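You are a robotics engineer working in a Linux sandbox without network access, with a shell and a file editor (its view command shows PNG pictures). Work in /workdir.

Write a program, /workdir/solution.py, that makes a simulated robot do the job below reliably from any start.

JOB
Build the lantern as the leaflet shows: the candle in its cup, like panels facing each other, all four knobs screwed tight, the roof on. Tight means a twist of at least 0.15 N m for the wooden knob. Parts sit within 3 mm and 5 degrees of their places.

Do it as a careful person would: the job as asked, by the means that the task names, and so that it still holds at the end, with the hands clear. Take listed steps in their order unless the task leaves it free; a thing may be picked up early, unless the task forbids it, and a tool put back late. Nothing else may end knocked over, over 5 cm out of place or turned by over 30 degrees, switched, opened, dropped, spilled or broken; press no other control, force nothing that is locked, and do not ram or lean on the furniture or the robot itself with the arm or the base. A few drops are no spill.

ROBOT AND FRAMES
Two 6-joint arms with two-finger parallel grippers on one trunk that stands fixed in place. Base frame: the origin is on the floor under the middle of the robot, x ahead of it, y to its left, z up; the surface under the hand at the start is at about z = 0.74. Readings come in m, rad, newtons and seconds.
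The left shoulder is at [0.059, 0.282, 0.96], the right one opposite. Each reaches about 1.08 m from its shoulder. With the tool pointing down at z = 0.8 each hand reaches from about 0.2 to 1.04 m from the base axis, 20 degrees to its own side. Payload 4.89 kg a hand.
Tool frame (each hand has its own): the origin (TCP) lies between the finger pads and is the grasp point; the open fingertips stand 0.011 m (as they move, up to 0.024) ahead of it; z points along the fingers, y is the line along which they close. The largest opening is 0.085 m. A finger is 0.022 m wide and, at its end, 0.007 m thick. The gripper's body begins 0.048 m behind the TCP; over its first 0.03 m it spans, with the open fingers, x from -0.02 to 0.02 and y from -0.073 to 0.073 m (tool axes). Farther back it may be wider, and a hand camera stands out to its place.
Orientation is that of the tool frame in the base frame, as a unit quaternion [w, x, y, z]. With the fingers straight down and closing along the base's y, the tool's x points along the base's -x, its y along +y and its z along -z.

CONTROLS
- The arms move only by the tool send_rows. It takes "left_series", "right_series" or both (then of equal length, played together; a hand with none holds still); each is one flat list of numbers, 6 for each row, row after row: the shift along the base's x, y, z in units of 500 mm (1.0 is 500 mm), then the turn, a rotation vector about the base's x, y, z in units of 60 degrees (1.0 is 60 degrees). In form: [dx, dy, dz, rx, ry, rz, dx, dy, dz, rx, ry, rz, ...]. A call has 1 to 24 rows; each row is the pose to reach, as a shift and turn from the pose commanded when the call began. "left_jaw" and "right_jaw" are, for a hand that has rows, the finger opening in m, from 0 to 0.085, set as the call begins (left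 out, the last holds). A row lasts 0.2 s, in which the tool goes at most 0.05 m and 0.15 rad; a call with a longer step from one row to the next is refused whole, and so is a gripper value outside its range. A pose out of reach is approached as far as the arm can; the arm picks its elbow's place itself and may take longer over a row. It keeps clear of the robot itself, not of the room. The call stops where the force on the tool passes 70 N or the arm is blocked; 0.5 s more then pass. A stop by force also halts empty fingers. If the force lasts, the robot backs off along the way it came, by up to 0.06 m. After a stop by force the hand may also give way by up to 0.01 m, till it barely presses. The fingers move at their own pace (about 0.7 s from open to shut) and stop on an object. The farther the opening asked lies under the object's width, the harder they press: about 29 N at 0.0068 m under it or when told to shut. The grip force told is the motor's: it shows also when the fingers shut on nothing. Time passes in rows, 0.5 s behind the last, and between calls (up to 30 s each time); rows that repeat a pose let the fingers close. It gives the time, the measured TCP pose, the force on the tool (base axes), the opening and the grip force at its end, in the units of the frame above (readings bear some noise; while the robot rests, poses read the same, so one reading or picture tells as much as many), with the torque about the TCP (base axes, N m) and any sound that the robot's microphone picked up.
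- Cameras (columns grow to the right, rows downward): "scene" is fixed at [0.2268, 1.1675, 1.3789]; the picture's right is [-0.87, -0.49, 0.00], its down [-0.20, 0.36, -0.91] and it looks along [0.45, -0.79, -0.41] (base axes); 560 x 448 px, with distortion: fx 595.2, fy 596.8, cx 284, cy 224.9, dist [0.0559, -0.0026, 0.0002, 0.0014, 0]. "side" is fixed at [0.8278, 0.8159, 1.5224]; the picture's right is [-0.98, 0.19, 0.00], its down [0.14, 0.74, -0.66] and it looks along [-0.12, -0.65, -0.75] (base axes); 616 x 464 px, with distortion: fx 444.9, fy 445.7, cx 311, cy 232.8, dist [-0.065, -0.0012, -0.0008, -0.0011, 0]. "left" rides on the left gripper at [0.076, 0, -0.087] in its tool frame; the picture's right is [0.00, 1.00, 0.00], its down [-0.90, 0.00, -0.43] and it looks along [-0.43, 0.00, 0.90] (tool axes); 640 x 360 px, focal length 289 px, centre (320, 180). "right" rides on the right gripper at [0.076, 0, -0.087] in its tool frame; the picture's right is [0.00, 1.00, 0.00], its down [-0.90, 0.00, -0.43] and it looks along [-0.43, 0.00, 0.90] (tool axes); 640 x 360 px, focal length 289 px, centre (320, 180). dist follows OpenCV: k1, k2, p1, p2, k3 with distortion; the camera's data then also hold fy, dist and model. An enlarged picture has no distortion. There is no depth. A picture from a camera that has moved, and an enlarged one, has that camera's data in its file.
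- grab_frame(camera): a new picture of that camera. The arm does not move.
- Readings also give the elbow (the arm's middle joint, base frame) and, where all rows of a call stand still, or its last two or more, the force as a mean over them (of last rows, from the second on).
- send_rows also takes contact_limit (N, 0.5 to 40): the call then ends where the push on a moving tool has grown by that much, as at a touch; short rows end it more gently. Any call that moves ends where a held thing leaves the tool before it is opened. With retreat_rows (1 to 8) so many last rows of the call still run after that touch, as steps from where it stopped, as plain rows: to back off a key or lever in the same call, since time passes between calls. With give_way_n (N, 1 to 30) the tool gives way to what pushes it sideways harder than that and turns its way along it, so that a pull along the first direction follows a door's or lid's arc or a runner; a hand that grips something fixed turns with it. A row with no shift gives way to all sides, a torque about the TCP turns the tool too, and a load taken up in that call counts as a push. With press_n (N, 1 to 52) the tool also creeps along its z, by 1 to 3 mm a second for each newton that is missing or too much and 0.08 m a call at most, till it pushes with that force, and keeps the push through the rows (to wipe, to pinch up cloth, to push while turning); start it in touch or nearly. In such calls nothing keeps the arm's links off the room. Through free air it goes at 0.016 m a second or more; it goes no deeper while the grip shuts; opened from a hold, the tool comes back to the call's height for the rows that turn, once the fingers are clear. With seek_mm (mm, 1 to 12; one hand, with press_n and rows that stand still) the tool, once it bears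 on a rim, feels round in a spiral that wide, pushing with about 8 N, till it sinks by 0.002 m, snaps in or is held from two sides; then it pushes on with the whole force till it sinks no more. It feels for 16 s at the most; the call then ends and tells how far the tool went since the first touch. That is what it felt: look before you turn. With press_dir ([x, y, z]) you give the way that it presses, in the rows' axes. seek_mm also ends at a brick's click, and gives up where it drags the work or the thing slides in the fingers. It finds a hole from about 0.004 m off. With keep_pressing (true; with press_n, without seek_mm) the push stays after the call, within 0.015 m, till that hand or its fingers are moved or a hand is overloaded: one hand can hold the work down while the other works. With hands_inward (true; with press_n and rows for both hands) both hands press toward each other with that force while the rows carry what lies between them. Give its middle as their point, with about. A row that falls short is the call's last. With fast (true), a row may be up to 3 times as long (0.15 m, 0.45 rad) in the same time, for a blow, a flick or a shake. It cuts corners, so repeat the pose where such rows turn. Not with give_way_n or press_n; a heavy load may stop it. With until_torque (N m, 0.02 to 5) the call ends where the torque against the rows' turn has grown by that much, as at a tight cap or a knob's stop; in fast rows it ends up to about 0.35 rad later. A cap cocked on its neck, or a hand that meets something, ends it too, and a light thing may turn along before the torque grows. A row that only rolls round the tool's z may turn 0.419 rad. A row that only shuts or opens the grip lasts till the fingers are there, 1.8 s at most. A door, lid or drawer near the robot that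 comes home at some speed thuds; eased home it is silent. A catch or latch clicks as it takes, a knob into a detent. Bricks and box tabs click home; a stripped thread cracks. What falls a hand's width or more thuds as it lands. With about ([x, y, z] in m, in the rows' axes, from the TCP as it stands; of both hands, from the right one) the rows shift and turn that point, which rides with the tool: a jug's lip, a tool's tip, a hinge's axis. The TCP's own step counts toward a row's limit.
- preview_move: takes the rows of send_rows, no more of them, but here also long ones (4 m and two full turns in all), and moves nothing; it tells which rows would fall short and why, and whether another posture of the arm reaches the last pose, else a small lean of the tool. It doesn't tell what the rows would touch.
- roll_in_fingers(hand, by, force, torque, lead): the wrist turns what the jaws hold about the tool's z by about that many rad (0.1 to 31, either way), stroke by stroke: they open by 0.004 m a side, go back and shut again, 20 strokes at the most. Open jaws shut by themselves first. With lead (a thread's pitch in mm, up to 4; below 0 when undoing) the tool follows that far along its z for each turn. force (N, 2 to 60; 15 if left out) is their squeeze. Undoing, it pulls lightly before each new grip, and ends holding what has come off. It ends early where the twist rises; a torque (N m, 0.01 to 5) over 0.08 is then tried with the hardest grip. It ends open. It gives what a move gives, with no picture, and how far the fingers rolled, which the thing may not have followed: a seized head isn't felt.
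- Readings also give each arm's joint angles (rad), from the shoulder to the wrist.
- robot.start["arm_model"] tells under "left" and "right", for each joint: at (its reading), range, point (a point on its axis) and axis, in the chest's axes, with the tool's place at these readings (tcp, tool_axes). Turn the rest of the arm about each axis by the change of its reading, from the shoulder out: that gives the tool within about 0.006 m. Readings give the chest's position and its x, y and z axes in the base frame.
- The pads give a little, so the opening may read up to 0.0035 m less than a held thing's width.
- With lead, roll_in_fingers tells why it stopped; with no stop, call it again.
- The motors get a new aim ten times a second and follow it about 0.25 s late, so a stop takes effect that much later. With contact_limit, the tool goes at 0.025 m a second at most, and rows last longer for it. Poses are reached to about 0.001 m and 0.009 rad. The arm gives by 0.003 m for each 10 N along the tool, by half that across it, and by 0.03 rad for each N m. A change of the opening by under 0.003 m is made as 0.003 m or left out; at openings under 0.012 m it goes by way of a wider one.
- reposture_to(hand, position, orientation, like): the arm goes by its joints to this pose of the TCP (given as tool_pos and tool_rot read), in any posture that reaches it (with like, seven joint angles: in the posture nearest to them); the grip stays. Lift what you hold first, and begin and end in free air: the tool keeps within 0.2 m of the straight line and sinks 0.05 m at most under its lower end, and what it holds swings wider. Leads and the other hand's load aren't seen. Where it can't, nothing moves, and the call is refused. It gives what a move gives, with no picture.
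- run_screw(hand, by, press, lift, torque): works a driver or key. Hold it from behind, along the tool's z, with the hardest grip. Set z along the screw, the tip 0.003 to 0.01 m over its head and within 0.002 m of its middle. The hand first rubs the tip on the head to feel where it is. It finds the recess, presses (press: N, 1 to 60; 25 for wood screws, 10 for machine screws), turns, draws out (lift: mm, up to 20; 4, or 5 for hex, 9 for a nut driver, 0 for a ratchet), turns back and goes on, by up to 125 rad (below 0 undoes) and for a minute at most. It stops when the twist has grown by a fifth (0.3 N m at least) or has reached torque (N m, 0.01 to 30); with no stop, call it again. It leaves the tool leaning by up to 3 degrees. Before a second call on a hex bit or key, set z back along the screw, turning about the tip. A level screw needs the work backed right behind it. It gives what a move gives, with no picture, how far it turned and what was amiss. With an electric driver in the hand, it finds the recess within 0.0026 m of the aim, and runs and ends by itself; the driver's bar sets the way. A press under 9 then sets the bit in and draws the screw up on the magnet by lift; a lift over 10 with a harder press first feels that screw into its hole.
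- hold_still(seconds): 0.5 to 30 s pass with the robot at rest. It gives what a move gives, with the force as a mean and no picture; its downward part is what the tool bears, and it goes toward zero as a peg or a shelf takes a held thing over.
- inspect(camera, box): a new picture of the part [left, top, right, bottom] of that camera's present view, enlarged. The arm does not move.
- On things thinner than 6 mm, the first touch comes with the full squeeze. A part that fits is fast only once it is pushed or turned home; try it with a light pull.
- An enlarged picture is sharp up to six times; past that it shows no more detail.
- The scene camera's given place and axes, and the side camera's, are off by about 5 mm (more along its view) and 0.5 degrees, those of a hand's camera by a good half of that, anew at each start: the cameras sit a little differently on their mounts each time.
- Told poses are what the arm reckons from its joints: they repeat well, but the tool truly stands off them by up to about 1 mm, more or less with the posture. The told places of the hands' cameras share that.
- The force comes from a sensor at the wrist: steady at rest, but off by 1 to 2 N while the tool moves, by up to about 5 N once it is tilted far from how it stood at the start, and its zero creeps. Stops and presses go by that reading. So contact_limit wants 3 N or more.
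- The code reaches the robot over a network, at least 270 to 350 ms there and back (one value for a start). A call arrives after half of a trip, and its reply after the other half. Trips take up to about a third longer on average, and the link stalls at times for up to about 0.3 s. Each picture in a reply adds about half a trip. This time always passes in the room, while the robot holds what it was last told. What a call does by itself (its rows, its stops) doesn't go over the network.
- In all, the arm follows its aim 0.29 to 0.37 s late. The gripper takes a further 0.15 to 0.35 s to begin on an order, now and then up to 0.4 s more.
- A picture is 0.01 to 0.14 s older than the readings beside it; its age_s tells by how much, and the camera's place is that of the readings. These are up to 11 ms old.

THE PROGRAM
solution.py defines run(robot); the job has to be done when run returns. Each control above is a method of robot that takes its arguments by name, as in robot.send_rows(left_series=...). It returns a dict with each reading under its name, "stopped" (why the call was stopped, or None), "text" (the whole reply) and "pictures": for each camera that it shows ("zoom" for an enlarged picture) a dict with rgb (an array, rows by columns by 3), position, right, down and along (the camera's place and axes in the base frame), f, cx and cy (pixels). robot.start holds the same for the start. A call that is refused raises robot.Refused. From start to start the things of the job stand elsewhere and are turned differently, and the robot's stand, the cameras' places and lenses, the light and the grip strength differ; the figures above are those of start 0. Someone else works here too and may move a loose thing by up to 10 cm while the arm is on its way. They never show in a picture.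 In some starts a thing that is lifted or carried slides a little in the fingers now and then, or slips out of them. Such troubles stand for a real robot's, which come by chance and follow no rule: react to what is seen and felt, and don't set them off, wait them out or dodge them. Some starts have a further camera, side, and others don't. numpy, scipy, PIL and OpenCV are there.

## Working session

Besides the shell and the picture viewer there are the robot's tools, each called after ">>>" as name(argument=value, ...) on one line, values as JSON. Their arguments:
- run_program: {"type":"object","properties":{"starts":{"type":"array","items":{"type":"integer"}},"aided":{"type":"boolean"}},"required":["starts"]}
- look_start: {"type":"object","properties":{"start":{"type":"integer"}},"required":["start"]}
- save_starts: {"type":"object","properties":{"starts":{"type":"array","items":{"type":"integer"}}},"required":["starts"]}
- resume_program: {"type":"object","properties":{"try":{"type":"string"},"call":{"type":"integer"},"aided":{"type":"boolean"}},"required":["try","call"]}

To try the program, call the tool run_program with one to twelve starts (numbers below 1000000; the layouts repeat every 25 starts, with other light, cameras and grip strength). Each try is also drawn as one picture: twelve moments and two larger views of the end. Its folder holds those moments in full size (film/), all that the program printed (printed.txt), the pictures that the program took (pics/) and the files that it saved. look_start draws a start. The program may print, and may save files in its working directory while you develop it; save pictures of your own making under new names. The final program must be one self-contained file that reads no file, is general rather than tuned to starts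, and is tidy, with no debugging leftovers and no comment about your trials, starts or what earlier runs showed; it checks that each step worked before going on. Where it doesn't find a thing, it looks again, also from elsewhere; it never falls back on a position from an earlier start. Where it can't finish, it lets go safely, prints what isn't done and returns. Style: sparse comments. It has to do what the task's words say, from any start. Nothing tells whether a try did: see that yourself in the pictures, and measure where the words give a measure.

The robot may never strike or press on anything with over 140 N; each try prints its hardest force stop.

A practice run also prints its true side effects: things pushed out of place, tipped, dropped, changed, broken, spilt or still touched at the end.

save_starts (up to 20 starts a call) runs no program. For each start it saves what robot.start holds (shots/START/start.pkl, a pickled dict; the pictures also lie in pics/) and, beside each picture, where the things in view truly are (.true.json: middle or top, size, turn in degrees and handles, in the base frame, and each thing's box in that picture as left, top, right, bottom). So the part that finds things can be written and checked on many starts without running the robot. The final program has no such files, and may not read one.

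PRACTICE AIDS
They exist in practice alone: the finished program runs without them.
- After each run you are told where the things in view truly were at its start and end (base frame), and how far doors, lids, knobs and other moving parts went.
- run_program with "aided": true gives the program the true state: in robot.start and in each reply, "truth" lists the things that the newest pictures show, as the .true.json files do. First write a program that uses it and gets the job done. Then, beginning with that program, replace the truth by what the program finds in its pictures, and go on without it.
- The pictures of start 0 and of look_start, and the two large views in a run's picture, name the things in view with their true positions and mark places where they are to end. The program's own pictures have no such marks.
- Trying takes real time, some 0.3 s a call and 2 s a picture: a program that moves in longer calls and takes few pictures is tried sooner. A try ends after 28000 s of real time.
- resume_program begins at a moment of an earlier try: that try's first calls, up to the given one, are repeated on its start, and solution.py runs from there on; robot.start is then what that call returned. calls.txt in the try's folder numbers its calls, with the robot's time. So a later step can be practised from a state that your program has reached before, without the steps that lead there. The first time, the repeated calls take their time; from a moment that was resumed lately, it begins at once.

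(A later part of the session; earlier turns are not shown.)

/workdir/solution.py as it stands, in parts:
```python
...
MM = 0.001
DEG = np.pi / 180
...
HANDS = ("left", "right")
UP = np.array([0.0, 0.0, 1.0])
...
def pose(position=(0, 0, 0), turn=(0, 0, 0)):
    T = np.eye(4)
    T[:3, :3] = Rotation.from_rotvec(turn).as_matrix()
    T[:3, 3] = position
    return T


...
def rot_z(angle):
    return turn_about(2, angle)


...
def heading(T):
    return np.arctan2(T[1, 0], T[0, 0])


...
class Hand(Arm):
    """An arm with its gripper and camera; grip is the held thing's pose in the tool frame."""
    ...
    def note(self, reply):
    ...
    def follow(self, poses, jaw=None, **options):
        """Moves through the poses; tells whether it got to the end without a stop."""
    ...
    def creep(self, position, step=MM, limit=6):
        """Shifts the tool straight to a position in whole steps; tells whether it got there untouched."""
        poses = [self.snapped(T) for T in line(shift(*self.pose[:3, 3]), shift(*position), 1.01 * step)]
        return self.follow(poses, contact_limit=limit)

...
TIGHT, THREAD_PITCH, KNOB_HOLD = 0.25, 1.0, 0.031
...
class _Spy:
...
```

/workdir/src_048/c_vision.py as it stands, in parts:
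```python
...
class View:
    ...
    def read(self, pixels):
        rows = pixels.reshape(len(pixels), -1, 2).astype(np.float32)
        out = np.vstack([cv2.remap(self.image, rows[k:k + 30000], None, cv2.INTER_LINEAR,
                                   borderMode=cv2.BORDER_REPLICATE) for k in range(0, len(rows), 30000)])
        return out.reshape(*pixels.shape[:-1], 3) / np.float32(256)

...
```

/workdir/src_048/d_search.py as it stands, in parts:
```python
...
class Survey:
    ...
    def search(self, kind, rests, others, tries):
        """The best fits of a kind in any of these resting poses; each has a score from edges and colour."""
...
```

```bash
cd /workdir && cat src/e_arm.py && cat dev/debug.py && cat exp/knobprobe.py && cat dev/knobs2.py
```

```text
# ---------------------------------------------------------------- the arms

SHOULDER = np.array([0.06, 0.42, 0.96])
UPPER_ARM, FOREARM, SIDESTEP, WRIST, TOOL = 0.425, 0.392, 0.134, 0.1, 0.2418
DOWN = rot_y(np.pi)
ROW_UNITS = np.array([0.5] * 3 + [60 * DEG] * 3)
WIDE_OPEN = 0.085
TURN_STEP = 0.5 * DEG


class Trouble(Exception):
    """Things are not as they were thought to be."""


class Arm:
    """The geometry of one arm, with the elbow up."""

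    def __init__(self, name):
        self.name = name
        self.side = 1 if name == "left" else -1
        self.mirror = np.array([1, self.side, 1])
        self.shoulder = SHOULDER * self.mirror

    def joints(self, T):
        x, z, position = (T[..., :3, k] * self.mirror for k in (0, 2, 3))
        wrist = position - TOOL * z - SHOULDER
        swing = np.arctan2(wrist[..., 1], wrist[..., 0]) + np.arcsin(SIDESTEP / norm(wrist[..., :2]).clip(SIDESTEP))
        ahead = np.stack([np.cos(swing), np.sin(swing), 0 * swing], -1)
        across = np.cross(UP, ahead)
        link = np.cross(z, across)
        link /= norm(link).clip(1e-9)[..., None]
        out, up = dot(wrist - WRIST * link, ahead), (wrist - WRIST * link)[..., 2]
        cosine = (out ** 2 + up ** 2 - UPPER_ARM ** 2 - FOREARM ** 2) / (2 * UPPER_ARM * FOREARM)
        elbow = np.arccos(cosine.clip(-1, 1))
        lift = np.arctan2(out, up) - np.arctan2(FOREARM * np.sin(elbow), UPPER_ARM + FOREARM * np.cos(elbow))
        return np.stack([swing, lift, elbow, np.arctan2(-link[..., 2], dot(link, ahead)),
                         np.arccos(-dot(z, across).clip(-1, 1)),
                         np.arctan2(-dot(x, np.cross(link, z)), -dot(x, link))], -1)

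    def forward(self, joints):
        """The tool's pose, and points along the forearm and wrist."""
        swing, lift, elbow, pitch, bend, roll = joints
        ahead = np.array([np.cos(swing), np.sin(swing), 0])
        across = np.cross(UP, ahead)
        link = np.cos(pitch) * ahead - np.sin(pitch) * UP
        z = np.sin(bend) * np.cross(across, link) - np.cos(bend) * across
        x = -np.cos(roll) * link - np.sin(roll) * np.cross(link, z)
        steps = [SHOULDER + UPPER_ARM * (np.sin(lift) * ahead + np.cos(lift) * UP)]
        steps += [FOREARM / 8 * (np.sin(lift + elbow) * ahead + np.cos(lift + elbow) * UP)] * 8
        steps += [-SIDESTEP / 3 * across] * 3 + [WRIST / 2 * link] * 2
        points = np.cumsum(steps, axis=0) * self.mirror
        x, z = x * self.mirror, z * self.mirror
        T = np.eye(4)
        T[:3] = np.c_[x, np.cross(z, x), z, points[-1] + TOOL * z]
        return T, points

    def strain(self, T):
        """0 where a pose is easy, about 1 at the end of a joint's range, infinite beyond."""
        _, _, elbow, _, bend, roll = np.moveaxis(self.joints(T), -1, 0)
        strain = ((35 - elbow / DEG).clip(0) / 24) ** 2 + ((np.abs(roll) - 2.0).clip(0) / 1.2) ** 2
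        return np.where((elbow > 10 * DEG) & (np.abs(roll) < 2.97) & (np.sin(bend) > 0.35), strain, np.inf)

    def pulled_in(self, T):
        """The pose, drawn toward the shoulder as far as it takes to reach it."""
        inward = (self.shoulder - T[:3, 3]) * [1, 1, 0]
        options = np.array([shift(*(k * 4 * MM * inward / norm(inward))) @ T for k in range(60)])
        return options[np.argmax(self.joints(options)[:, 2] > 14 * DEG)]

    def sweep(self, A, B):
        """Poses on the way from A (left out) to B, with the joints turning evenly."""
        a, b = self.joints(A), self.joints(B)
        count = int(max(norm(B[:3, 3] - A[:3, 3]) / 0.04, np.abs(b - a).max() / 0.12)) + 1
        while True:
            poses = [self.forward(a + (b - a) * k / count)[0] for k in range(count + 1)]
            if max(norm(offset(P, Q).reshape(2, 3) / [[0.042], [0.125]]).max() for P, Q in zip(poses, poses[1:])) <= 1:
                return poses[1:]
            count += 1 + count // 8


class Hand(Arm):
    """An arm with its gripper and camera; grip is the held thing's pose in the tool frame."""

    def __init__(self, robot, name):
        super().__init__(name)
        self.robot = robot
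        self.mount = MOUNT.copy()
        self.held = self.grip = None
        self.note(robot.start)

    def note(self, reply):
        w, x, y, z = reply[f"{self.name}_tool_rot"]
        self.pose = pose(reply[f"{self.name}_tool_pos"], Rotation.from_quat([x, y, z, w]).as_rotvec())
        self.opening = reply[f"{self.name}_grip_width"]
        self.force = np.array(reply[f"{self.name}_force"])
        self.torque = np.array(reply[f"{self.name}_ft_torque"])  # dbg
        self.stopped = reply["stopped"]
        if self.held and self.opening < self.held.form.width - min(5 * MM, 0.7 * self.held.form.width):
            lost, self.held = self.held, None
            lost.pose = self.pose @ self.grip
            raise Trouble(f"the {lost.kind.name} slipped out of the fingers")
        return reply

    def follow(self, poses, jaw=None, **options):
        """Moves through the poses; tells whether it got to the end without a stop."""
        if jaw is not None:
            options[f"{self.name}_jaw"] = float(np.clip(jaw, 0, WIDE_OPEN))
        for k in range(0, len(poses), 22):
            rows = np.ravel([offset(self.pose, T) / ROW_UNITS for T in poses[k:k + 22]])
            self.note(self.robot.send_rows(**{f"{self.name}_series": rows.tolist()}, **options))
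            dbg(self, 'rows', len(poses[k:k + 22]), options, poses[k:k + 22][-1])  # dbg
            if self.stopped:
                return False
        return True

    def move(self, poses, **options):
        if not self.follow(poses, **options):
            raise Trouble(f"the {self.name} hand was stopped ({self.stopped})")

    def snapped(self, T):
        """The arm only takes whole millimetre steps along the tool's axes: the nearest such place to T's."""
        return self.pose @ shift(*np.round(apply(inv(self.pose), T[:3, 3]) / MM) * MM)

    def creep(self, position, step=MM, limit=6):
        """Shifts the tool straight to a position in whole steps; tells whether it got there untouched."""
        poses = [self.snapped(T) for T in line(shift(*self.pose[:3, 3]), shift(*position), 1.01 * step)]
        return self.follow(poses, contact_limit=limit)

    def square_up(self, goal):
        """Turns the tool as in goal, in the whole steps that the arm takes."""
        for _ in range(2):
            turn = np.round(offset(np.eye(4), inv(self.pose) @ goal)[3:] / TURN_STEP * 0.9) * TURN_STEP
            if turn.any():
                level = self.pose @ pose(turn=turn)
                self.move(line(self.pose, level, turn=0.04) + [level])

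    def set_jaw(self, opening):
        self.follow([self.pose], jaw=opening)

    def view(self, picture):
        return View(picture, self.mount, self.opening)

    def look(self):
        view = self.view(self.robot.grab_frame(camera=self.name)["pictures"][self.name])
        self.pose = view.tool
        return view

    def enlarge(self, box):
        return self.view(self.robot.inspect(camera=self.name, box=[int(v) for v in box])["pictures"]["zoom"])

    def close_up(self, wide, points):
        """An enlarged picture of these points, from where the wide view was just taken."""
        pixels = wide.project(points).clip(0, wide.size)
        middle, half = (pixels.max(0) + pixels.min(0)) / 2, np.ptp(pixels, axis=0) / 2 + 8
        half = wide.size * np.clip((half / wide.size).max(), 1 / 10, 1 / 2)
        middle = middle.clip(half, wide.size - half)
        return self.enlarge([*(middle - half), *(middle + half)])

    def calibrate(self):
        """Finds the camera's true place from its view of the open fingers; tells whether that worked."""
        group = fit_pads([self.enlarge(box) for box in ((50, 205, 290, 340), (350, 205, 590, 340))])
        dbg('calibrate', self.name, group[0][0].quality)  # dbg
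        if group[0][0].quality > 0.65:
            calibrate(self.mount, [group])
        return group[0][0].quality > 0.65


# ---- development only
import os, resource, pickle, time, traceback
_D = {'n': 0, 'robot': None, 'draw': True}
def _fmt(a):
    if isinstance(a, Hand):
        return f"{a.name[0].upper()} {_fmt(a.pose)} w{a.opening*1000:.1f} F{a.force.round(1).tolist()} T{a.torque.round(2).tolist()}" + (f" STOP[{a.stopped}]" if a.stopped else "")
    if isinstance(a, np.ndarray) and a.shape == (4, 4):
        tilt = lean(a) / DEG
        return "(%.1f %.1f %.1f|%.1f t%.1f)" % (*a[:3, 3] * 1000, heading(a) / DEG, min(tilt, 180 - tilt) if tilt > 125 else tilt)
    if isinstance(a, np.ndarray) and a.shape == (6,):
        return "<%.2f %.2f %.2f|%.2f %.2f %.2f>" % (*a[:3] * 1000, *a[3:] / DEG)
    return str(a)
def dbg(*a):
    with open('log.txt', 'a') as f: print(f"#{_D['n']}", *map(_fmt, a), file=f)
def dbg_draw(name, views, items, others):
    if not _D['draw']: return
    v = views[0]; im = (v.image // 256).astype(np.uint8)
    for sh, T in items:
        P, _ = visible_outline(v, sh, T, others)
        for p in v.project(apply(T, P)): cv2.circle(im, tuple(np.round(p * 16).astype(int)), 10, (255, 0, 0), -1, cv2.LINE_AA, 4)
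    cv2.imwrite(f"d{_D['n']:04d}_{name}.jpg", im[:, :, ::-1])
class _Spy:
    def __init__(s, r): s.r = r; s.start = r.start; s.Refused = r.Refused; s.b = None
    def __getattr__(s, k):
        def call(**kw):
            _D['n'] += 1
            r = getattr(s.r, k)(**kw)
            extra = [l for l in r['text'].split('\n') if not l.startswith(('left', 'right', 'chest', 'clock'))]
            if extra and k not in ('grab_frame', 'inspect'): dbg('TEXT', extra)
            return r
        return call
def dbg_state(b):
    st = dict(things=[(t.kind.name, t.pose, t.seat) for t in b.scene.things], corners=b.scene.corners, mounts=[h.mount for h in b.hands], n=_D['n'])
    pickle.dump(st, open(f"state{_D['n']:04d}.pkl", 'wb'))
def dbg_restore(b, st):
    kinds = {k.name: k for k in (LEAFLET, RACK, BASE, *STEPS)}
    for name, T, seat in st['things']:
        b.scene.things.append(Thing(kinds[name], np.array(T))); b.scene.things[-1].seat = None if seat is None else np.array(seat); b.scene.things[-1].tight = True
    b.scene.corners = np.array(st['corners']); _D['n'] = st['n']
    for h, m in zip(b.hands, st['mounts']): h.mount[:] = m; b.calibrated.add(h)
    first = b.survey
    def skip(): b.survey = first
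    if not RESURVEY: b.survey = skip
def dbg_run(b):
    b.robot = _Spy(b.robot)
    for h in b.hands: h.robot = b.robot
    if RESUME: dbg_restore(b, RESUME)
    dbg_inject(b); inner = b.build_in
    def build_in(kind):
        dbg_state(b); dbg('=====', kind.name, 'cpu %.0f' % time.process_time(), 'rss', resource.getrusage(resource.RUSAGE_SELF).ru_maxrss // 1024); inner(kind)
    b.build_in = build_in
    try:
        b.work()
    except Exception:
        dbg(traceback.format_exc()); print(traceback.format_exc().splitlines()[-1])
INJECT = {}; RESURVEY = False
def dbg_inject(b):
    """INJECT[start] = [(kind name, nth long carry, share of the level way, tilt deg, tilt heading)]"""
    m = re.search(r'start(\d+)', os.getcwd())
    todo = list(INJECT.get(int(m[1]) if m else None, INJECT.get(None, [])))
    dbg('cwd', os.getcwd(), todo)
    seen = collections.Counter(); move = Hand.move
    def dropping(h, poses, **o):
        if h.held and 'jaw' in o and norm(poses[-1][:2, 3] - h.pose[:2, 3]) > 0.08:
            name = h.held.kind.name; seen[name] += 1
            for ev in todo:
                if ev[:2] == (name, seen[name]):
                    d = np.cumsum([0] + [norm(A[:2, 3] - B[:2, 3]) for A, B in zip(poses, poses[1:])])
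                    k = int(np.searchsorted(d, ev[2] * d[-1] if ev[2] > 0 else d[-1] + ev[2]))
                    move(h, poses[:k]); rest = poses[k:k + 4]
                    if ev[3]:
                        T = moved(h.pose, [0, 0, 0, *(ev[3] * DEG * np.r_[heading_vector(ev[4] * DEG), 0])])
                        move(h, line(h.pose, T)); rest = [h.pose] * 3
                    t, h.held = h.held, None
                    dbg('INJECT', name, h.pose @ h.grip)
                    h.follow(rest, jaw=t.form.width + 0.012); h.held = t; h.set_jaw(0)
        return move(h, poses, **o)
    Hand.move = dropping
MODE=2
def run(robot):
    robot=_Spy(robot); name=[n for n in HANDS if 0.02<robot.start[n+'_grip_width']<0.03][0]; h=Hand(robot,name); p0=h.pose[:3,3].copy()
    def show(tag): print(tag,((h.pose[:3,3]-p0)*1000).round(1),'F',h.force.round(1),'w',h.opening,(h.stopped or '')[:250])
    print(p0); show('start')
    if MODE==2: h.follow([h.pose]*2,press_n=8,seek_mm=4); show('seek')
    r=h.note(robot.roll_in_fingers(hand=name, by=10, force=15, torque=TIGHT, lead=1.0)); show('roll')
    print([l[:150] for l in r['text'].split('\n') if not l.startswith(('left', 'right', 'chest'))])
import glob,re,numpy as np,sys
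rows=[]
def tcp(l): return [float(x) for x in re.search(r'\((\S+) (\S+) (\S+)\|',l).groups()]
for d in sorted(glob.glob('/workdir/runs/0*_start*')):
    run=d.split('/')[-1]
    if int(run[:3])<int(sys.argv[1]): continue
    try: L=open(d+'/log.txt').read().splitlines()
    except: continue
    for i,l in enumerate(L):
        if '  lowered' in l and i+2<len(L) and ('fingers rolled' in L[i+1] or 'first touch' in L[i+1]):
            o=[float(x) for x in re.findall(r'-?\d+\.\d+',l)]
            w=max([k for k in range(i) if '  width' in L[k]],default=None)
            if w is None: continue
            pick=L[w-1]; tilt=float(re.search(r' t([\d.]+)\)',pick)[1])
            h=tcp(L[i-1])[2]-tcp(pick)[2]-150
            tot=0;n=0
            for x in L[i+1:i+22]:
                if '=====' in x or 'SETBACK' in x: break
                m=re.search(r'fingers rolled: ([\d.]+)',x)
                if m: tot+=float(m[1]); n+=1; last=x
            F=[np.array(eval(re.search(r'F(\[.*?\])',x)[1])) for x in L[i-5:i] if ' F[' in x]
            g=[x for x in L[:i] if '  grip knob' in x][-1]; g=[float(x) for x in re.findall(r'-?\d+\.\d+',g)]
            rows.append((h,o[2],tot,'nothing' in last,'first touch' in L[i+1],run,l.split()[0],np.round(F[-1]-F[-2],1).tolist(),o[:2],g[2],tilt,re.search(r'row (\d+)',L[i-1])[1] if 'STOP' in L[i-1] else '-'))
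rows.sort()
A=np.array([r[:3] for r in rows if not r[3] and r[10]<2])
print(len(rows)); print(np.percentile(A,[0,1,5,25,50,75,95,99,100],axis=0).round(2).T); print(np.corrcoef(A.T).round(2))
for r in rows:
    if r[3] or r[4] or r[0]>1.2 or r[0]<-2.5 or r[2]>39: print('h %.1f est %.1f tot %.1f'%r[:3],*r[3:])
```

```bash
cd /workdir && python3 dev/knobs2.py 37 | cut -c1-200; grep -n -B12 -A14 '^#381 ' runs/049_start123/log.txt | cut -c1-260 | head -60
```

```text
111
[[-0.9  -0.89 -0.8  -0.6  -0.4  -0.3   0.16  1.79  3.9 ]
 [-0.83 -0.48 -0.16  0.18  0.42  0.79  1.69  3.27  3.32]
 [35.88 35.91 36.02 36.09 36.18 36.29 36.46 38.64 38.68]]
[[ 1.    0.1  -0.05]
 [ 0.1   1.    0.03]
 [-0.05  0.03  1.  ]]
h -0.4 est 2.6 tot 36.2 False True 047_start111 #765 [-0.5, -0.1, 0.6] [-1.24, -0.03] -0.1 0.3 4
h -0.4 est 1.0 tot 36.1 False True 047_start113 #383 [-0.8, -0.1, 0.0] [-0.55, -0.0] 0.12 0.5 6
h -0.3 est 1.1 tot 36.1 False True 049_start124 #359 [0.4, 1.5, 0.4] [-0.57, 0.04] -0.0 0.3 8
h -0.3 est 1.0 tot 36.2 False True 049_start124 #456 [0.3, 0.0, 0.3] [-0.49, -0.17] -0.3 0.2 6
h 0.0 est 0.5 tot 3.0 True False 049_start123 #381 [-0.7, 0.0, -2.4] [-0.44, 0.11] 0.62 0.2 5
h 0.1 est 3.3 tot 36.1 False True 049_start123 #333 [0.3, 0.1, 1.0] [0.44, -0.02] -0.04 0.1 6
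h 0.4 est 3.3 tot 36.2 False True 047_start109 #363 [-0.2, -0.4, 0.3] [-0.1, -0.26] -0.01 0.4 6
h 0.5 est 1.8 tot 36.1 False True 047_start113 #410 [-1.6, -2.9, -0.2] [0.33, -0.55] 0.5 0.4 4
h 1.3 est 2.3 tot 2.8 True False 041_start105 #416 [-1.7, -2.8, -0.1] [-0.47, -0.92] 0.17 0.2 5
h 1.9 est -0.8 tot 36.1 False False 049_start123 #358 [-0.1, 0.6, 0.4] [-0.08, 0.25] 2.45 0.3 8
h 3.9 est 0.7 tot 36.3 False False 049_start123 #652 [0.4, 0.6, 0.2] [-0.01, 0.23] 4.11 0.5 6
545-#371 R (786.6 -158.2 769.9|-139.8 t0.2) w40.8 F[0.3, -0.5, 0.0] T[0.08, 0.05, 0.02] rows 5 {'contact_limit': 6} (786.3 -159.1 770.3|-139.3 t0.0)
546-#372 R (786.6 -158.2 769.6|-139.3 t0.2) w24.8 F[0.1, -0.3, 0.3] T[0.07, -0.01, 0.02] rows 1 {'right_jaw': 0.0} (786.6 -158.2 769.9|-139.8 t0.2)
547-#372   width 0.0248
548-#373 R (786.3 -158.4 795.2|-139.3 t0.2) w24.8 F[-0.2, -0.2, -0.6] T[0.05, 0.01, 0.01] rows 4 {} (786.6 -158.2 794.6|-139.3 t0.2)
549-#374 R (767.7 -50.2 944.3|-146.6 t0.3) w24.8 F[0.2, -0.3, -0.3] T[0.09, 0.02, 0.01] rows 22 {} (768.2 -49.9 944.2|-146.4 t0.3)
550-#375 R (768.3 -49.8 943.9|-146.6 t0.3) w24.8 F[-0.1, -0.5, -0.2] T[0.1, -0.01, 0.01] rows 1 {} (768.2 -49.9 944.2|-146.4 t0.3)
551-#376 R (768.3 -49.8 944.0|-146.6 t0.3) w24.8 F[0.2, -0.2, 0.1] T[0.04, 0.02, 0.02] rows 1 {} (768.3 -49.8 943.9|-146.6 t0.3)
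552-#378   grip knob <-0.33 -0.00 0.62|0.03 -0.05 0.08> q 0.81 0.83 n 114
553-#378   lantern (724.6 13.5 741.8|-11.3 t0.2) <-0.97 -0.40 0.30|-0.03 0.07 0.09> q 0.61 n 596
554-#378   near <0.37 0.30 0.01|-0.00 -0.00 -0.00> q 0.80 n 48
555-#379 R (767.2 -49.8 931.0|-146.6 t0.3) w24.8 F[0.1, -0.2, 0.4] T[0.09, 0.02, 0.03] rows 3 {'contact_limit': 6} (767.7 -50.2 931.3|-146.6 t0.4)
556-#380 R (768.1 -50.5 924.0|-146.6 t0.3) w24.8 F[0.3, -0.3, 0.2] T[0.07, 0.06, 0.02] rows 2 {'contact_limit': 6} (767.8 -50.6 924.0|-146.6 t0.3)
557:#381 TEXT ["stopped in row 5 (right hand): the force on the tool changed by as much as was asked; the commanded pose now lies on the row's line, as far along as the tool got"]
558:#381 R (767.2 -50.0 919.6|-146.6 t0.3) w24.8 F[-0.4, -0.3, -2.2] T[0.07, 0.1, 0.01] STOP[stopped in row 5 (right hand): the force on the tool changed by as much as was asked; the commanded pose now lies on the row's line, as far along as the tool got] rows
559:#381   lowered <-0.44 0.11 0.46|0.07 -0.06 -0.40>
560-#382 TEXT ['heard: thud', 'fingers rolled: 2.967', 'strokes: 2', 'stopped: the grip shut on nothing']
561-#382 R (769.6 -51.4 919.5|-136.7 t0.6) w0.0 F[0.3, -0.1, 0.3] T[0.04, 0.05, 0.0] STOP[the grip shut on nothing] roll [ 0.0023 -0.0011  0.0338]
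562-#383 R (769.4 -51.1 960.5|-136.7 t0.6) w0.0 F[0.3, -0.3, -0.8] T[0.06, 0.09, 0.01] rows 3 {} (769.6 -51.4 959.5|-136.7 t0.6)
563-#384 R (767.1 -49.9 963.9|-146.6 t0.2) w0.0 F[0.5, -0.3, -0.4] T[0.07, 0.08, 0.03] rows 2 {} (767.2 -50.0 964.6|-146.6 t0.3)
564-#384 SETBACK a knob does not get tight
565-#385 R (450.3 -419.9 1099.7|-179.9 t0.4) w0.0 F[0.7, -0.2, -0.2] T[0.07, 0.13, 0.01] rows 19 {} (450.0 -420.0 1100.0|180.0 t0.0)
566-#386 L (599.7 400.1 1050.2|-155.0 t0.1) w85.2 F[0.1, -0.5, -0.7] T[0.09, 0.01, -0.03] rows 7 {'left_jaw': 0.085} (600.0 400.0 1050.0|-155.0 t0.0)
567-#388 L (780.2 500.5 1050.9|135.0 t0.4) w85.2 F[-0.4, -0.7, -1.0] T[0.1, -0.09, -0.01] rows 13 {'left_jaw': 0.085} (780.0 500.0 1050.0|135.0 t0.0)
568-#390 L (780.0 299.8 1050.6|135.0 t0.4) w85.2 F[0.5, -0.4, -0.7] T[0.07, 0.06, -0.02] rows 8 {'left_jaw': 0.085} (780.0 300.0 1050.0|135.0 t0.0)
569-#392 L (750.1 100.5 1050.1|134.6 t0.1) w85.2 F[0.5, -0.6, -0.8] T[0.11, 0.06, -0.02] rows 8 {'left_jaw': 0.085} (750.0 100.0 1050.0|135.0 t0.0)
570-#394 L (759.6 119.9 1050.2|-155.1 t34.8) w85.2 F[0.5, -1.4, 0.5] T[0.15, 0.07, 0.09] rows 15 {'left_jaw': 0.085} (760.0 120.0 1050.0|-155.0 t35.0)
571-#396 L (749.8 50.3 1050.8|-85.1 t0.2) w85.2 F[0.8, -0.3, -0.7] T[0.07, 0.08, -0.03] rows 15 {'left_jaw': 0.085} (750.0 50.0 1050.0|-85.0 t0.0)
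572-#398 L (780.2 250.2 1049.9|-85.1 t0.2) w85.2 F[0.2, -1.1, -0.5] T[0.17, -0.02, -0.03] rows 8 {'left_jaw': 0.085} (780.0 250.0 1050.0|-85.0 t0.0)
573-#400 L (800.2 450.2 1050.0|-85.1 t0.2) w85.2 F[0.5, -1.3, -0.8] T[0.21, 0.02, -0.01] rows 8 {'left_jaw': 0.085} (800.0 450.0 1050.0|-85.0 t0.0)
```

```bash
cd /workdir && for s in 123 124; do grep -n -m1 -A16 '===== knob' runs/049_start$s/log.txt | cut -c1-10 >/dev/null; awk '/===== knob/{f=1} f&&/lowered|sought|fingers rolled/{print FILENAME": "$0}' runs/049_start$s/log.txt | cut -c1-220 | head -12; done; awk '/===== knob/{f=1} f' runs/049_start124/log.txt | cut -c1-230 | head -40
```

```text
runs/049_start123/log.txt: #333   lowered <0.44 -0.02 3.31|0.21 0.22 -0.02>
runs/049_start123/log.txt: #334   sought <-1.05 2.99 2.21|0.64 -0.00 0.09>
runs/049_start123/log.txt: #335 TEXT ['fingers rolled: 10.001', 'strokes: 5']
runs/049_start123/log.txt: #337 TEXT ['fingers rolled: 17.802', 'strokes: 7']
runs/049_start123/log.txt: #339 TEXT ['fingers rolled: 8.273', 'strokes: 5', 'stopped: the twist at the wrist rose to the torque asked for']
runs/049_start123/log.txt: #358   lowered <-0.08 0.25 -0.83|0.84 -0.93 -0.24>
runs/049_start123/log.txt: #359 TEXT ['fingers rolled: 10.001', 'strokes: 5']
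runs/049_start123/log.txt: #361 TEXT ['fingers rolled: 17.977', 'strokes: 7']
runs/049_start123/log.txt: #363 TEXT ['fingers rolled: 8.133', 'strokes: 5', 'stopped: the twist at the wrist rose to the torque asked for']
runs/049_start123/log.txt: #381   lowered <-0.44 0.11 0.46|0.07 -0.06 -0.40>
runs/049_start123/log.txt: #382 TEXT ['heard: thud', 'fingers rolled: 2.967', 'strokes: 2', 'stopped: the grip shut on nothing']
runs/049_start123/log.txt: #616   lowered <0.57 0.99 1.96|0.14 0.18 -0.01>
runs/049_start124/log.txt: #359   lowered <-0.57 0.04 1.09|-0.29 -0.29 -0.13>
runs/049_start124/log.txt: #360   sought <-5.24 -4.78 0.59|-0.54 -0.97 -0.48>
runs/049_start124/log.txt: #361 TEXT ['fingers rolled: 10.001', 'strokes: 5']
runs/049_start124/log.txt: #363 TEXT ['fingers rolled: 17.453', 'strokes: 7']
runs/049_start124/log.txt: #365 TEXT ['fingers rolled: 8.674', 'strokes: 5', 'stopped: the twist at the wrist rose to the torque asked for']
runs/049_start124/log.txt: #413 TEXT ['fingers rolled: 0.14', 'strokes: 2', 'stopped: the twist at the wrist rose to the torque asked for']
runs/049_start124/log.txt: #432   lowered <0.16 0.17 0.69|0.01 -0.04 0.02>
runs/049_start124/log.txt: #433 TEXT ['fingers rolled: 10.001', 'strokes: 5']
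runs/049_start124/log.txt: #435 TEXT ['fingers rolled: 17.977', 'strokes: 7']
runs/049_start124/log.txt: #437 TEXT ['fingers rolled: 8.203', 'strokes: 5', 'stopped: the twist at the wrist rose to the torque asked for']
runs/049_start124/log.txt: #456   lowered <-0.49 -0.17 1.00|-0.06 -0.03 -0.00>
runs/049_start124/log.txt: #457   sought <-11.73 -2.43 -1.10|0.22 -0.78 -2.90>
#344 ===== knob cpu 51 rss 316
#344 plan knob right (910.3 -503.0 767.7|-160.5 t0.0) -> (673.1 -144.0 912.0|176.7 t0.1) 0.01
#345 R (910.2 -503.0 816.4|-160.3 t0.4) w41.2 F[0.3, -0.7, -0.1] T[0.12, 0.04, 0.03] rows 17 {'right_jaw': 0.041} (910.3 -503.0 816.2|-160.5 t0.0)
#347   flipped 0.74 0.74
#347   flipped 0.74 0.24
#347   flipped 0.74 0.16
#347   flipped 0.74 0.45
#347   measure knob (910.2 -502.9 741.5|18.7 t0.0) <-0.09 0.07 1.25|0.02 0.01 -0.85> q 0.74 n 145
#348 R (910.6 -502.4 768.7|-161.4 t0.3) w41.2 F[-0.1, -0.1, -0.9] T[0.03, -0.01, 0.03] rows 5 {'contact_limit': 6} (910.2 -502.9 769.0|-161.3 t0.0)
#349 R (910.6 -502.3 768.7|-161.4 t0.3) w24.8 F[0.1, -0.3, -0.8] T[0.05, 0.0, 0.04] rows 1 {'right_jaw': 0.0} (910.6 -502.4 768.7|-161.4 t0.3)
#349   width 0.0248
#350 R (911.1 -502.4 793.9|-161.4 t0.3) w24.8 F[-0.8, 0.7, -1.4] T[-0.09, -0.11, 0.01] rows 4 {} (910.6 -502.3 793.7|-161.4 t0.3)
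#351 R (893.9 -459.5 945.5|-167.4 t0.3) w24.8 F[0.5, -0.3, -1.3] T[0.04, 0.06, 0.02] rows 22 {} (894.0 -459.2 945.5|-167.3 t0.2)
#352 R (771.8 -257.6 948.4|-178.3 t0.4) w24.8 F[-0.2, 0.1, -0.4] T[0.01, -0.04, 0.03] rows 22 {} (771.7 -257.6 948.2|-178.3 t0.2)
#353 R (673.4 -143.7 943.5|176.8 t0.5) w24.8 F[0.2, 0.9, -1.0] T[-0.12, 0.03, 0.02] rows 16 {} (673.7 -144.1 943.7|176.7 t0.2)
#354 R (673.5 -143.9 943.5|176.8 t0.5) w24.8 F[-0.2, 0.9, -0.9] T[-0.12, -0.02, 0.02] rows 1 {} (673.4 -143.7 943.5|176.8 t0.5)
#356   grip knob <-0.21 -0.02 -0.00|0.27 -0.05 0.25> q 0.81 0.82 n 114
#356   lantern (678.1 -66.9 740.2|41.7 t0.1) <0.37 0.58 -0.39|-0.03 -0.00 -0.01> q 0.63 n 415
#356   near <0.65 -0.18 -0.04|-0.00 -0.00 -0.00> q 0.89 n 48
#357 R (674.9 -143.0 929.4|176.8 t0.5) w24.8 F[-0.5, 0.9, -1.2] T[-0.12, -0.07, 0.03] rows 3 {'contact_limit': 6} (674.3 -143.1 929.3|176.9 t0.4)
#358 R (674.2 -143.7 922.1|176.8 t0.5) w24.8 F[-0.3, 0.3, -0.3] T[-0.04, -0.05, 0.03] rows 2 {'contact_limit': 6} (673.9 -143.9 922.4|176.8 t0.5)
#359 TEXT ["stopped in row 8 (right hand): the force on the tool changed by as much as was asked; the commanded pose now lies on the row's line, as far along as the tool got"]
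#359 R (673.8 -143.5 918.4|176.8 t0.5) w24.8 F[0.1, 1.8, 0.1] T[-0.21, -0.01, 0.02] STOP[stopped in row 8 (right hand): the force on the tool changed by as much as was asked; the commanded pose now lies on the row's line, as far a
#359   lowered <-0.57 0.04 1.09|-0.29 -0.29 -0.13>
#360 TEXT ['the right tool went since the first touch: [-0.0051, -0.0046, -0.0002]', 'stopped in row 2 (right hand): it sank and bears again, or is held from two sides; the commanded pose is now the measured one']
#360 R (668.8 -148.2 917.9|176.4 t1.2) w24.8 F[-0.2, -0.2, -1.3] T[-0.12, 0.12, -0.02] STOP[stopped in row 2 (right hand): it sank and bears again, or is held from two sides; the commanded pose is now the measured one] rows 2 {'pr
#360   sought <-5.24 -4.78 0.59|-0.54 -0.97 -0.48>
#361 TEXT ['fingers rolled: 10.001', 'strokes: 5']
#361 R (669.3 -148.2 916.9|143.7 t2.1) w38.4 F[-0.4, 0.1, -1.3] T[-0.03, -0.07, 0.03] roll [0.0004 0.0001 0.0328]
#362 R (668.9 -148.2 914.8|143.7 t0.2) w38.4 F[-0.5, 0.2, -1.0] T[-0.04, -0.08, 0.02] rows 1 {} (668.9 -148.3 915.1|143.7 t0.0)
#363 TEXT ['fingers rolled: 17.453', 'strokes: 7']
#363 R (669.6 -147.9 913.0|43.6 t0.1) w38.4 F[-1.3, 0.4, -0.6] T[-0.06, -0.18, 0.03] roll [0.0007 0.0004 0.0289]
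#364 R (669.4 -148.1 914.9|43.6 t0.1) w38.4 F[-0.5, -0.1, -0.6] T[0.02, -0.08, 0.02] rows 1 {} (668.9 -148.3 915.1|43.6 t0.0)
#365 TEXT ['fingers rolled: 8.674', 'strokes: 5', 'stopped: the twist at the wrist rose to the torque asked for']
#365 R (668.9 -148.6 915.4|121.1 t0.3) w38.0 F[0.2, 0.3, -1.2] T[-0.04, 0.03, 0.03] STOP[the twist at the wrist rose to the torque asked for] roll [ 0.     -0.0003  0.0313]
#366 R (668.8 -149.0 955.3|121.1 t0.3) w38.0 F[-1.2, 0.5, -1.1] T[-0.07, -0.17, 0.02] rows 3 {} (668.9 -148.6 955.4|121.1 t0.3)
#367 R (669.2 -148.4 963.1|176.2 t1.3) w38.0 F[-0.2, -0.1, -0.6] T[0.01, -0.04, 0.03] rows 9 {} (668.8 -148.2 962.9|176.4 t1.2)
#369   lantern (675.8 -72.4 741.0|39.1 t0.0) <-2.31 -5.53 0.87|-0.03 0.06 -2.57> q 0.36 n 585
#369 SETBACK the lantern is not where it was
#370 R (449.9 -419.1 1100.0|179.7 t0.4) w38.0 F[-0.1, -0.4, -1.0] T[0.06, -0.03, 0.03] rows 14 {} (450.0 -420.0 1100.0|180.0 t0.0)
```

```bash
cd /workdir && cat build.py && cat > exp/knobpress.py <<'EOF'
MODE='A'
def run(robot):
    robot=_Spy(robot); name=[n for n in HANDS if 0.02<robot.start[n+'_grip_width']<0.03][0]; h=Hand(robot,name); p0=h.pose[:3,3].copy()
    def show(tag): print(tag,((h.pose[:3,3]-p0)*1000).round(1),'head %.1f'%(heading(h.pose)/DEG),'F',h.force.round(1),'w',h.opening,(h.stopped or '')[:120])
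    print(p0); show('start')
    h.creep(p0-2*MM*UP, MM, 20); show('down2')
    if MODE=='B': h.follow([h.pose]*3,press_n=6); show('press')
    if MODE=='C': h.follow([h.pose@rot_z(0.3*k) for k in range(0,7)],press_n=6); show('pressturn')
    r=h.note(robot.roll_in_fingers(hand=name, by=10, force=15, torque=TIGHT, lead=1.0)); show('roll')
    print([l[:150] for l in r['text'].split('\n') if not l.startswith(('left', 'right', 'chest'))])
EOF
python3 build.py '' exp/knobpress.py && tail -5 solution.py | cut -c1-100
```

```text
"""build.py [final | state.pkl]"""
import glob,sys,pickle,re,numpy as np
src=''.join(open(f).read() for f in sorted(glob.glob('/workdir/src/*.py')))
arg=sys.argv[1] if len(sys.argv)>1 else ''
if arg=='final':
    src=''.join(l for l in src.splitlines(True) if not l.rstrip().endswith('# dbg'))
else:
    def plain(o):
        if isinstance(o,np.ndarray): return o.tolist()
        if isinstance(o,(list,tuple)): return [plain(x) for x in o]
        if isinstance(o,dict): return {k:plain(v) for k,v in o.items()}
        return o
    src+=open('/workdir/dev/debug.py').read()+'RESUME = %r\n'%(plain(pickle.load(open(arg,'rb'))) if arg else None)
    for f in sys.argv[2:]: src+=open(f).read()
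open('/workdir/solution.py','w').write(src)
    h.creep(p0-2*MM*UP, MM, 20); show('down2')
    if MODE=='B': h.follow([h.pose]*3,press_n=6); show('press')
    if MODE=='C': h.follow([h.pose@rot_z(0.3*k) for k in range(0,7)],press_n=6); show('pressturn')
    r=h.note(robot.roll_in_fingers(hand=name, by=10, force=15, torque=TIGHT, lead=1.0)); show('roll'
    print([l[:150] for l in r['text'].split('\n') if not l.startswith(('left', 'right', 'chest'))])
```

>>> resume_program(try="runs/049_start124", call=358)

```text
start 124: the program ran to its end; ended at 853 s after 2 calls; force stops 0; side effects: none; picture: runs/050_start124/film.png
truly, at the start (base frame, m): lantern base middle [0.928, -0.083, 0.815], turned -103.0 degrees; candle cup middle [0.66, -0.351, 0.749], turned -83.0 degrees; flameless candle middle [0.759, -0.1, 0.778], turned 88.0 degrees; corner post middle [0.668, 0.168, 0.795], turned -76.0 degrees; corner post middle [0.782, 0.29, 0.795], turned -108.0 degrees; corner post middle [0.881, 0.263, 0.795], turned -116.0 degrees; corner post middle [0.916, 0.206, 0.795], turned -74.0 degrees; arched panel middle [0.762, 0.115, 0.799], turned -90.0 degrees; crossed panel middle [0.804, 0.115, 0.799], turned -90.0 degrees; arched panel middle [0.846, 0.115, 0.799], turned -90.0 degrees; crossed panel middle [0.888, 0.115, 0.799], turned -90.0 degrees; top frame middle [0.806, -0.338, 0.746], turned -102.0 degrees; lantern roof middle [0.754, -0.544, 0.771], turned 37.0 degrees; wooden knob middle [1.116, -0.501, 0.753], turned -174.0 degrees; wooden knob middle [0.947, -0.329, 0.753], turned 169.0 degrees; wooden knob middle [0.964, -0.255, 0.753], turned 168.0 degrees
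truly, at the end (base frame, m): lantern base middle [0.679, -0.067, 0.815], turned -138.0 degrees; candle cup middle [0.678, -0.068, 0.771], turned -116.0 degrees; flameless candle middle [0.677, -0.068, 0.804], turned 55.0 degrees; corner post middle [0.683, 0.009, 0.817], turned -48.0 degrees; corner post middle [0.602, -0.063, 0.817], turned -138.0 degrees; corner post middle [0.674, -0.144, 0.817], turned -138.0 degrees; corner post middle [0.755, -0.072, 0.817], turned -138.0 degrees; arched panel middle [0.637, -0.103, 0.819], turned -48.0 degrees; crossed panel middle [0.642, -0.028, 0.819], turned 41.0 degrees; arched panel middle [0.719, -0.032, 0.819], turned -48.0 degrees; crossed panel middle [0.714, -0.108, 0.819], turned -138.0 degrees; top frame middle [0.679, -0.067, 0.878], turned -48.0 degrees; lantern roof middle [0.754, -0.544, 0.771], turned 37.0 degrees; wooden knob middle [1.116, -0.501, 0.753], turned -174.0 degrees; wooden knob middle [0.947, -0.329, 0.753], turned 169.0 degrees; wooden knob middle [0.964, -0.255, 0.753], turned 168.0 degrees
[ 0.6743 -0.1438  0.922 ]
start [0. 0. 0.] head 176.8 F [-0.3  0.3 -0.3] w 0.0248 
down2 [-0.4  0.1 -2. ] head 176.8 F [-1.   0.7 -0.4] w 0.0248 
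roll [ 0.4  0.1 -3.1] head 143.7 F [-0.3  0.4 -0.7] w 0.038 
['clock: 852.9', 'fingers rolled: 10.001', 'strokes: 5']
```

```bash
cd /workdir && cat > exp/knobpress.py <<'EOF'
MODE='A'; OFF=(1,0,-2)
def run(robot):
    robot=_Spy(robot); name=[n for n in HANDS if 0.02<robot.start[n+'_grip_width']<0.03][0]; h=Hand(robot,name); p0=h.pose[:3,3].copy()
    def show(tag): print(tag,((h.pose[:3,3]-p0)*1000).round(1),'head %.1f'%(heading(h.pose)/DEG),'F',h.force.round(1),'w',h.opening,(h.stopped or '')[:120])
    h.creep(p0+np.array(OFF)*MM*[1,1,0], MM, 20); h.creep(p0+np.array(OFF)*MM, MM, 20); show('down')
    if MODE=='B': h.follow([h.pose]*3,press_n=6); show('press')
    if MODE=='C': h.follow([h.pose@rot_z(0.3*k) for k in range(0,7)],press_n=6); show('pressturn')
    r=h.note(robot.roll_in_fingers(hand=name, by=10, force=15, torque=TIGHT, lead=1.0)); show('roll')
    print([l[:150] for l in r['text'].split('\n') if not l.startswith(('left', 'right', 'chest'))])
EOF
python3 build.py '' exp/knobpress.py
```

```text
(no output)
```

>>> resume_program(try="runs/049_start124", call=358)

```text
start 124: the program ran to its end; ended at 855 s after 3 calls; force stops 0; side effects: none; picture: runs/051_start124/film.png
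truly, at the start (base frame, m): lantern base middle [0.928, -0.083, 0.815], turned -103.0 degrees; candle cup middle [0.66, -0.351, 0.749], turned -83.0 degrees; flameless candle middle [0.759, -0.1, 0.778], turned 88.0 degrees; corner post middle [0.668, 0.168, 0.795], turned -76.0 degrees; corner post middle [0.782, 0.29, 0.795], turned -108.0 degrees; corner post middle [0.881, 0.263, 0.795], turned -116.0 degrees; corner post middle [0.916, 0.206, 0.795], turned -74.0 degrees; arched panel middle [0.762, 0.115, 0.799], turned -90.0 degrees; crossed panel middle [0.804, 0.115, 0.799], turned -90.0 degrees; arched panel middle [0.846, 0.115, 0.799], turned -90.0 degrees; crossed panel middle [0.888, 0.115, 0.799], turned -90.0 degrees; top frame middle [0.806, -0.338, 0.746], turned -102.0 degrees; lantern roof middle [0.754, -0.544, 0.771], turned 37.0 degrees; wooden knob middle [1.116, -0.501, 0.753], turned -174.0 degrees; wooden knob middle [0.947, -0.329, 0.753], turned 169.0 degrees; wooden knob middle [0.964, -0.255, 0.753], turned 168.0 degrees
truly, at the end (base frame, m): lantern base middle [0.679, -0.068, 0.815], turned -138.0 degrees; candle cup middle [0.678, -0.068, 0.771], turned -116.0 degrees; flameless candle middle [0.678, -0.069, 0.804], turned 55.0 degrees; corner post middle [0.682, 0.008, 0.817], turned -48.0 degrees; corner post middle [0.602, -0.064, 0.817], turned -138.0 degrees; corner post middle [0.674, -0.144, 0.817], turned -138.0 degrees; corner post middle [0.755, -0.072, 0.817], turned -138.0 degrees; arched panel middle [0.638, -0.104, 0.819], turned -47.0 degrees; crossed panel middle [0.642, -0.029, 0.819], turned 42.0 degrees; arched panel middle [0.719, -0.032, 0.819], turned -48.0 degrees; crossed panel middle [0.714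, -0.108, 0.819], turned -138.0 degrees; top frame middle [0.679, -0.068, 0.878], turned -48.0 degrees; lantern roof middle [0.754, -0.544, 0.771], turned 37.0 degrees; wooden knob middle [1.116, -0.501, 0.753], turned -174.0 degrees; wooden knob middle [0.947, -0.329, 0.753], turned 169.0 degrees; wooden knob middle [0.964, -0.255, 0.753], turned 168.0 degrees
down [ 0.9 -0.1 -2.1] head 176.9 F [-1.1  0.3 -0.4] w 0.0248 
roll [ 0.4 -0.1 -2.9] head 144.1 F [-0.3  0.4 -1. ] w 0.038 
['clock: 854.6', 'fingers rolled: 10.001', 'strokes: 5']
```

```bash
cd /workdir && cat > exp/knobpress.py <<'EOF'
def run(robot):
    robot=_Spy(robot); name=[n for n in HANDS if 0.02<robot.start[n+'_grip_width']<0.03][0]; h=Hand(robot,name); p0=h.pose[:3,3].copy()
    def show(tag): print(tag,((h.pose[:3,3]-p0)*1000).round(1),'F',h.force.round(1),(h.stopped or '')[:20])
    for off in [(0,0),(1,0),(2,0),(3,0),(-1,0),(-2,0),(-3,0),(0,1),(0,2),(0,3),(0,-1),(0,-2),(0,-3)]:
        top=p0+np.r_[off,0]*MM
        h.creep(top, MM, 20); f=h.force
        h.creep(top-8*MM*UP, MM, 4); a=((h.pose[:3,3]-p0)*1000).round(1); fa=(h.force-f).round(1)
        h.follow([h.pose]*3,press_n=5); b=((h.pose[:3,3]-p0)*1000).round(1)
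        print(off,'stop',a,fa,'pressed',b,(h.force-f).round(1))
        h.creep(h.pose[:3,3]*[1,1,0]+p0*UP, 2*MM, 30)
EOF
python3 build.py '' exp/knobpress.py
```

```text
(no output)
```

>>> resume_program(try="runs/049_start124", call=358)

```text
start 124: the program ran to its end; ended at 900 s after 52 calls; force stops 0; side effects: ln knob3 is still touched; picture: runs/052_start124/film.png
truly, at the start (base frame, m): lantern base middle [0.928, -0.083, 0.815], turned -103.0 degrees; candle cup middle [0.66, -0.351, 0.749], turned -83.0 degrees; flameless candle middle [0.759, -0.1, 0.778], turned 88.0 degrees; corner post middle [0.668, 0.168, 0.795], turned -76.0 degrees; corner post middle [0.782, 0.29, 0.795], turned -108.0 degrees; corner post middle [0.881, 0.263, 0.795], turned -116.0 degrees; corner post middle [0.916, 0.206, 0.795], turned -74.0 degrees; arched panel middle [0.762, 0.115, 0.799], turned -90.0 degrees; crossed panel middle [0.804, 0.115, 0.799], turned -90.0 degrees; arched panel middle [0.846, 0.115, 0.799], turned -90.0 degrees; crossed panel middle [0.888, 0.115, 0.799], turned -90.0 degrees; top frame middle [0.806, -0.338, 0.746], turned -102.0 degrees; lantern roof middle [0.754, -0.544, 0.771], turned 37.0 degrees; wooden knob middle [1.116, -0.501, 0.753], turned -174.0 degrees; wooden knob middle [0.947, -0.329, 0.753], turned 169.0 degrees; wooden knob middle [0.964, -0.255, 0.753], turned 168.0 degrees
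truly, at the end (base frame, m): lantern base middle [0.68, -0.069, 0.815], turned -138.0 degrees; candle cup middle [0.679, -0.07, 0.771], turned -117.0 degrees; flameless candle middle [0.679, -0.07, 0.804], turned 54.0 degrees; corner post middle [0.684, 0.006, 0.817], turned -48.0 degrees; corner post middle [0.603, -0.065, 0.817], turned -139.0 degrees; corner post middle [0.675, -0.146, 0.817], turned -137.0 degrees; corner post middle [0.756, -0.074, 0.817], turned -139.0 degrees; arched panel middle [0.638, -0.105, 0.819], turned -48.0 degrees; crossed panel middle [0.643, -0.03, 0.819], turned 42.0 degrees; arched panel middle [0.72, -0.034, 0.819], turned -48.0 degrees; crossed panel middle [0.715, -0.11, 0.819], turned -139.0 degrees; top frame middle [0.679, -0.069, 0.878], turned -48.0 degrees; lantern roof middle [0.754, -0.544, 0.771], turned 37.0 degrees; wooden knob middle [1.116, -0.501, 0.753], turned -174.0 degrees; wooden knob middle [0.947, -0.329, 0.753], turned 169.0 degrees; wooden knob middle [0.964, -0.255, 0.753], turned 168.0 degrees
(0, 0) stop [-0.5  0.1 -3.6] [0.3 0.2 0.5] pressed [-0.6  0.1 -3.6] [-0.9 -0.3  6.5]
(1, 0) stop [ 2.2 -0.6 -3. ] [-0.8  0.4  3.4] pressed [ 2.9 -0.4 -3. ] [-0.1 -0.2  5.6]
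(2, 0) stop [ 1.9  0.  -2.9] [0.2 0.1 0.5] pressed [ 2.  0. -3.] [-1.4 -0.3  8.5]
(3, 0) stop [ 3.  -0.9 -3. ] [-0.7  1.3  3. ] pressed [ 2.8 -1.3 -3.1] [0.9 1.9 6.8]
(-1, 0) stop [-0.9  0.  -3.6] [2.4 2.7 0.1] pressed [-0.8 -0.1 -3.7] [-0.7  3.9  8.4]
(-2, 0) stop [-0.8 -0.5 -2.1] [4.1 1.9 0.2] pressed [-0.8 -0.3 -3.4] [4.5 0.6 8.5]
(-3, 0) stop [-2.5 -1.1 -3.3] [-2.2  1.2  0.6] pressed [-2.8 -1.3 -3.4] [1.5 1.7 8.1]
(0, 1) stop [-2.  -1.  -3.2] [0.5 4.2 0.6] pressed [-2.  -1.  -3.3] [-0.7  4.3  7. ]
(0, 2) stop [ 0.6  1.7 -3. ] [ 1.  -0.9  1.2] pressed [ 0.7  1.7 -3.1] [-0.4 -1.   7. ]
(0, 3) stop [-0.3  3.3 -3. ] [-0.6 -0.9 -0.2] pressed [ 0.   3.2 -3.1] [-3.   0.2  7.9]
(0, -1) stop [ 0.4 -1.6 -3.7] [-1.7 -2.8  1.1] pressed [ 0.3 -1.6 -3.7] [-0.8 -2.2  6.8]
(0, -2) stop [ 0.5 -1.2 -3.6] [ 0.9 -0.3  1.2] pressed [ 0.5 -1.2 -3.6] [-0.3 -1.   6.8]
(0, -3) stop [ 0.3 -2.1 -3.6] [-0.2  1.   0.3] pressed [ 0.3 -2.1 -3.7] [-1.7  3.7  8.2]
```

```bash
cd /workdir && grep -n "TABLE" src/a_geometry.py src/b_parts.py src/c_vision.py | head -8; cat > dev/knobs3.py <<'EOF'
import glob,re,numpy as np,sys
rows=[]
num=lambda l:[float(x) for x in re.findall(r'-?\d+\.\d+',l)]
def tcp(l): return [float(x) for x in re.search(r'\((\S+) (\S+) (\S+)\|',l).groups()]
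for d in sorted(glob.glob('/workdir/runs/0*_start*')):
    run=d.split('/')[-1]
    if int(run[:3])<int(sys.argv[1]): continue
    try: L=open(d+'/log.txt').read().splitlines()
    except: continue
    for i,l in enumerate(L):
        if '  lowered' in l and i+2<len(L) and ('fingers rolled' in L[i+1] or 'first touch' in L[i+1]):
            w=max([k for k in range(i) if '  width' in L[k]],default=None)
            if w is None: continue
            lan=[x for x in L[:i] if '  lantern' in x][-1]; near=[x for x in L[:i] if '  near' in x][-1]; g=[x for x in L[:i] if '  grip knob' in x][-1]
            mk=[x for x in L[:i] if '  measure knob' in x][-1]
            z=tcp(L[i-1])[2]; zp=tcp(L[w-1])[2]
            rows.append((z, z-zp-150, num(l)[2], tcp(lan)[2], num(g)[2], zp, tcp(mk)[2], *num(near)[:2], num(lan)[-1], 'L' in L[i-1].split()[1]))
A=np.array(rows); names='toolz h est lanternz gripz pickz knobz nearx neary q left'.split()
for k,n in enumerate(names): print(n.ljust(9), np.percentile(A[:,k],[0,2,10,50,90,98,100]).round(2))
x=A[:,0]-A[:,5]+A[:,6]-A[:,4]; print('nominal est',np.percentile(x-np.median(x),[0,2,10,50,90,98,100]).round(2))
ok=np.abs(A[:,4])<1
print(np.corrcoef(A[ok][:,[0,1,2,3,5,6]].T).round(2))
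EOF
python3 dev/knobs3.py 26
```

```text
src/a_geometry.py:17:TABLE = 0.74
src/c_vision.py:89:        pixels = self.project(grid(0.5, 0.01) * [0.4, 1, 1] + [0.85, 0, TABLE])
toolz     [916.1  916.98 918.3  919.1  920.   921.24 923.2 ]
h         [-144.5   -0.9   -0.7   -0.4    0.     1.5    3.9]
est       [-0.83 -0.34 -0.1   0.45  1.29  2.49  3.32]
lanternz  [739.1  739.98 740.4  741.2  741.8  742.24 742.9 ]
gripz     [-2.94 -1.97 -1.11  0.09  0.49  0.91  4.11]
pickz     [766.6  767.6  768.7  769.5  770.3  770.92 914.2 ]
knobz     [739.4  740.26 741.3  742.2  742.7  743.4  886.6 ]
nearx     [-0.85 -0.55 -0.36  0.28  1.    2.74  3.94]
neary     [-1.51 -1.09 -0.63  0.02  0.71  1.26  2.32]
q         [0.39 0.44 0.51 0.6  0.66 0.69 0.74]
left      [0. 0. 0. 0. 0. 1. 1.]
nominal est [-1.49 -1.01 -0.58  0.    0.74  1.78  2.43]
[[ 1.   -0.05  0.35  0.37  0.1   0.09]
 [-0.05  1.   -0.06  0.06 -1.   -1.  ]
 [ 0.35 -0.06  1.   -0.59  0.08  0.08]
 [ 0.37  0.06 -0.59  1.   -0.04 -0.04]
 [ 0.1  -1.    0.08 -0.04  1.    1.  ]
 [ 0.09 -1.    0.08 -0.04  1.    1.  ]]
```

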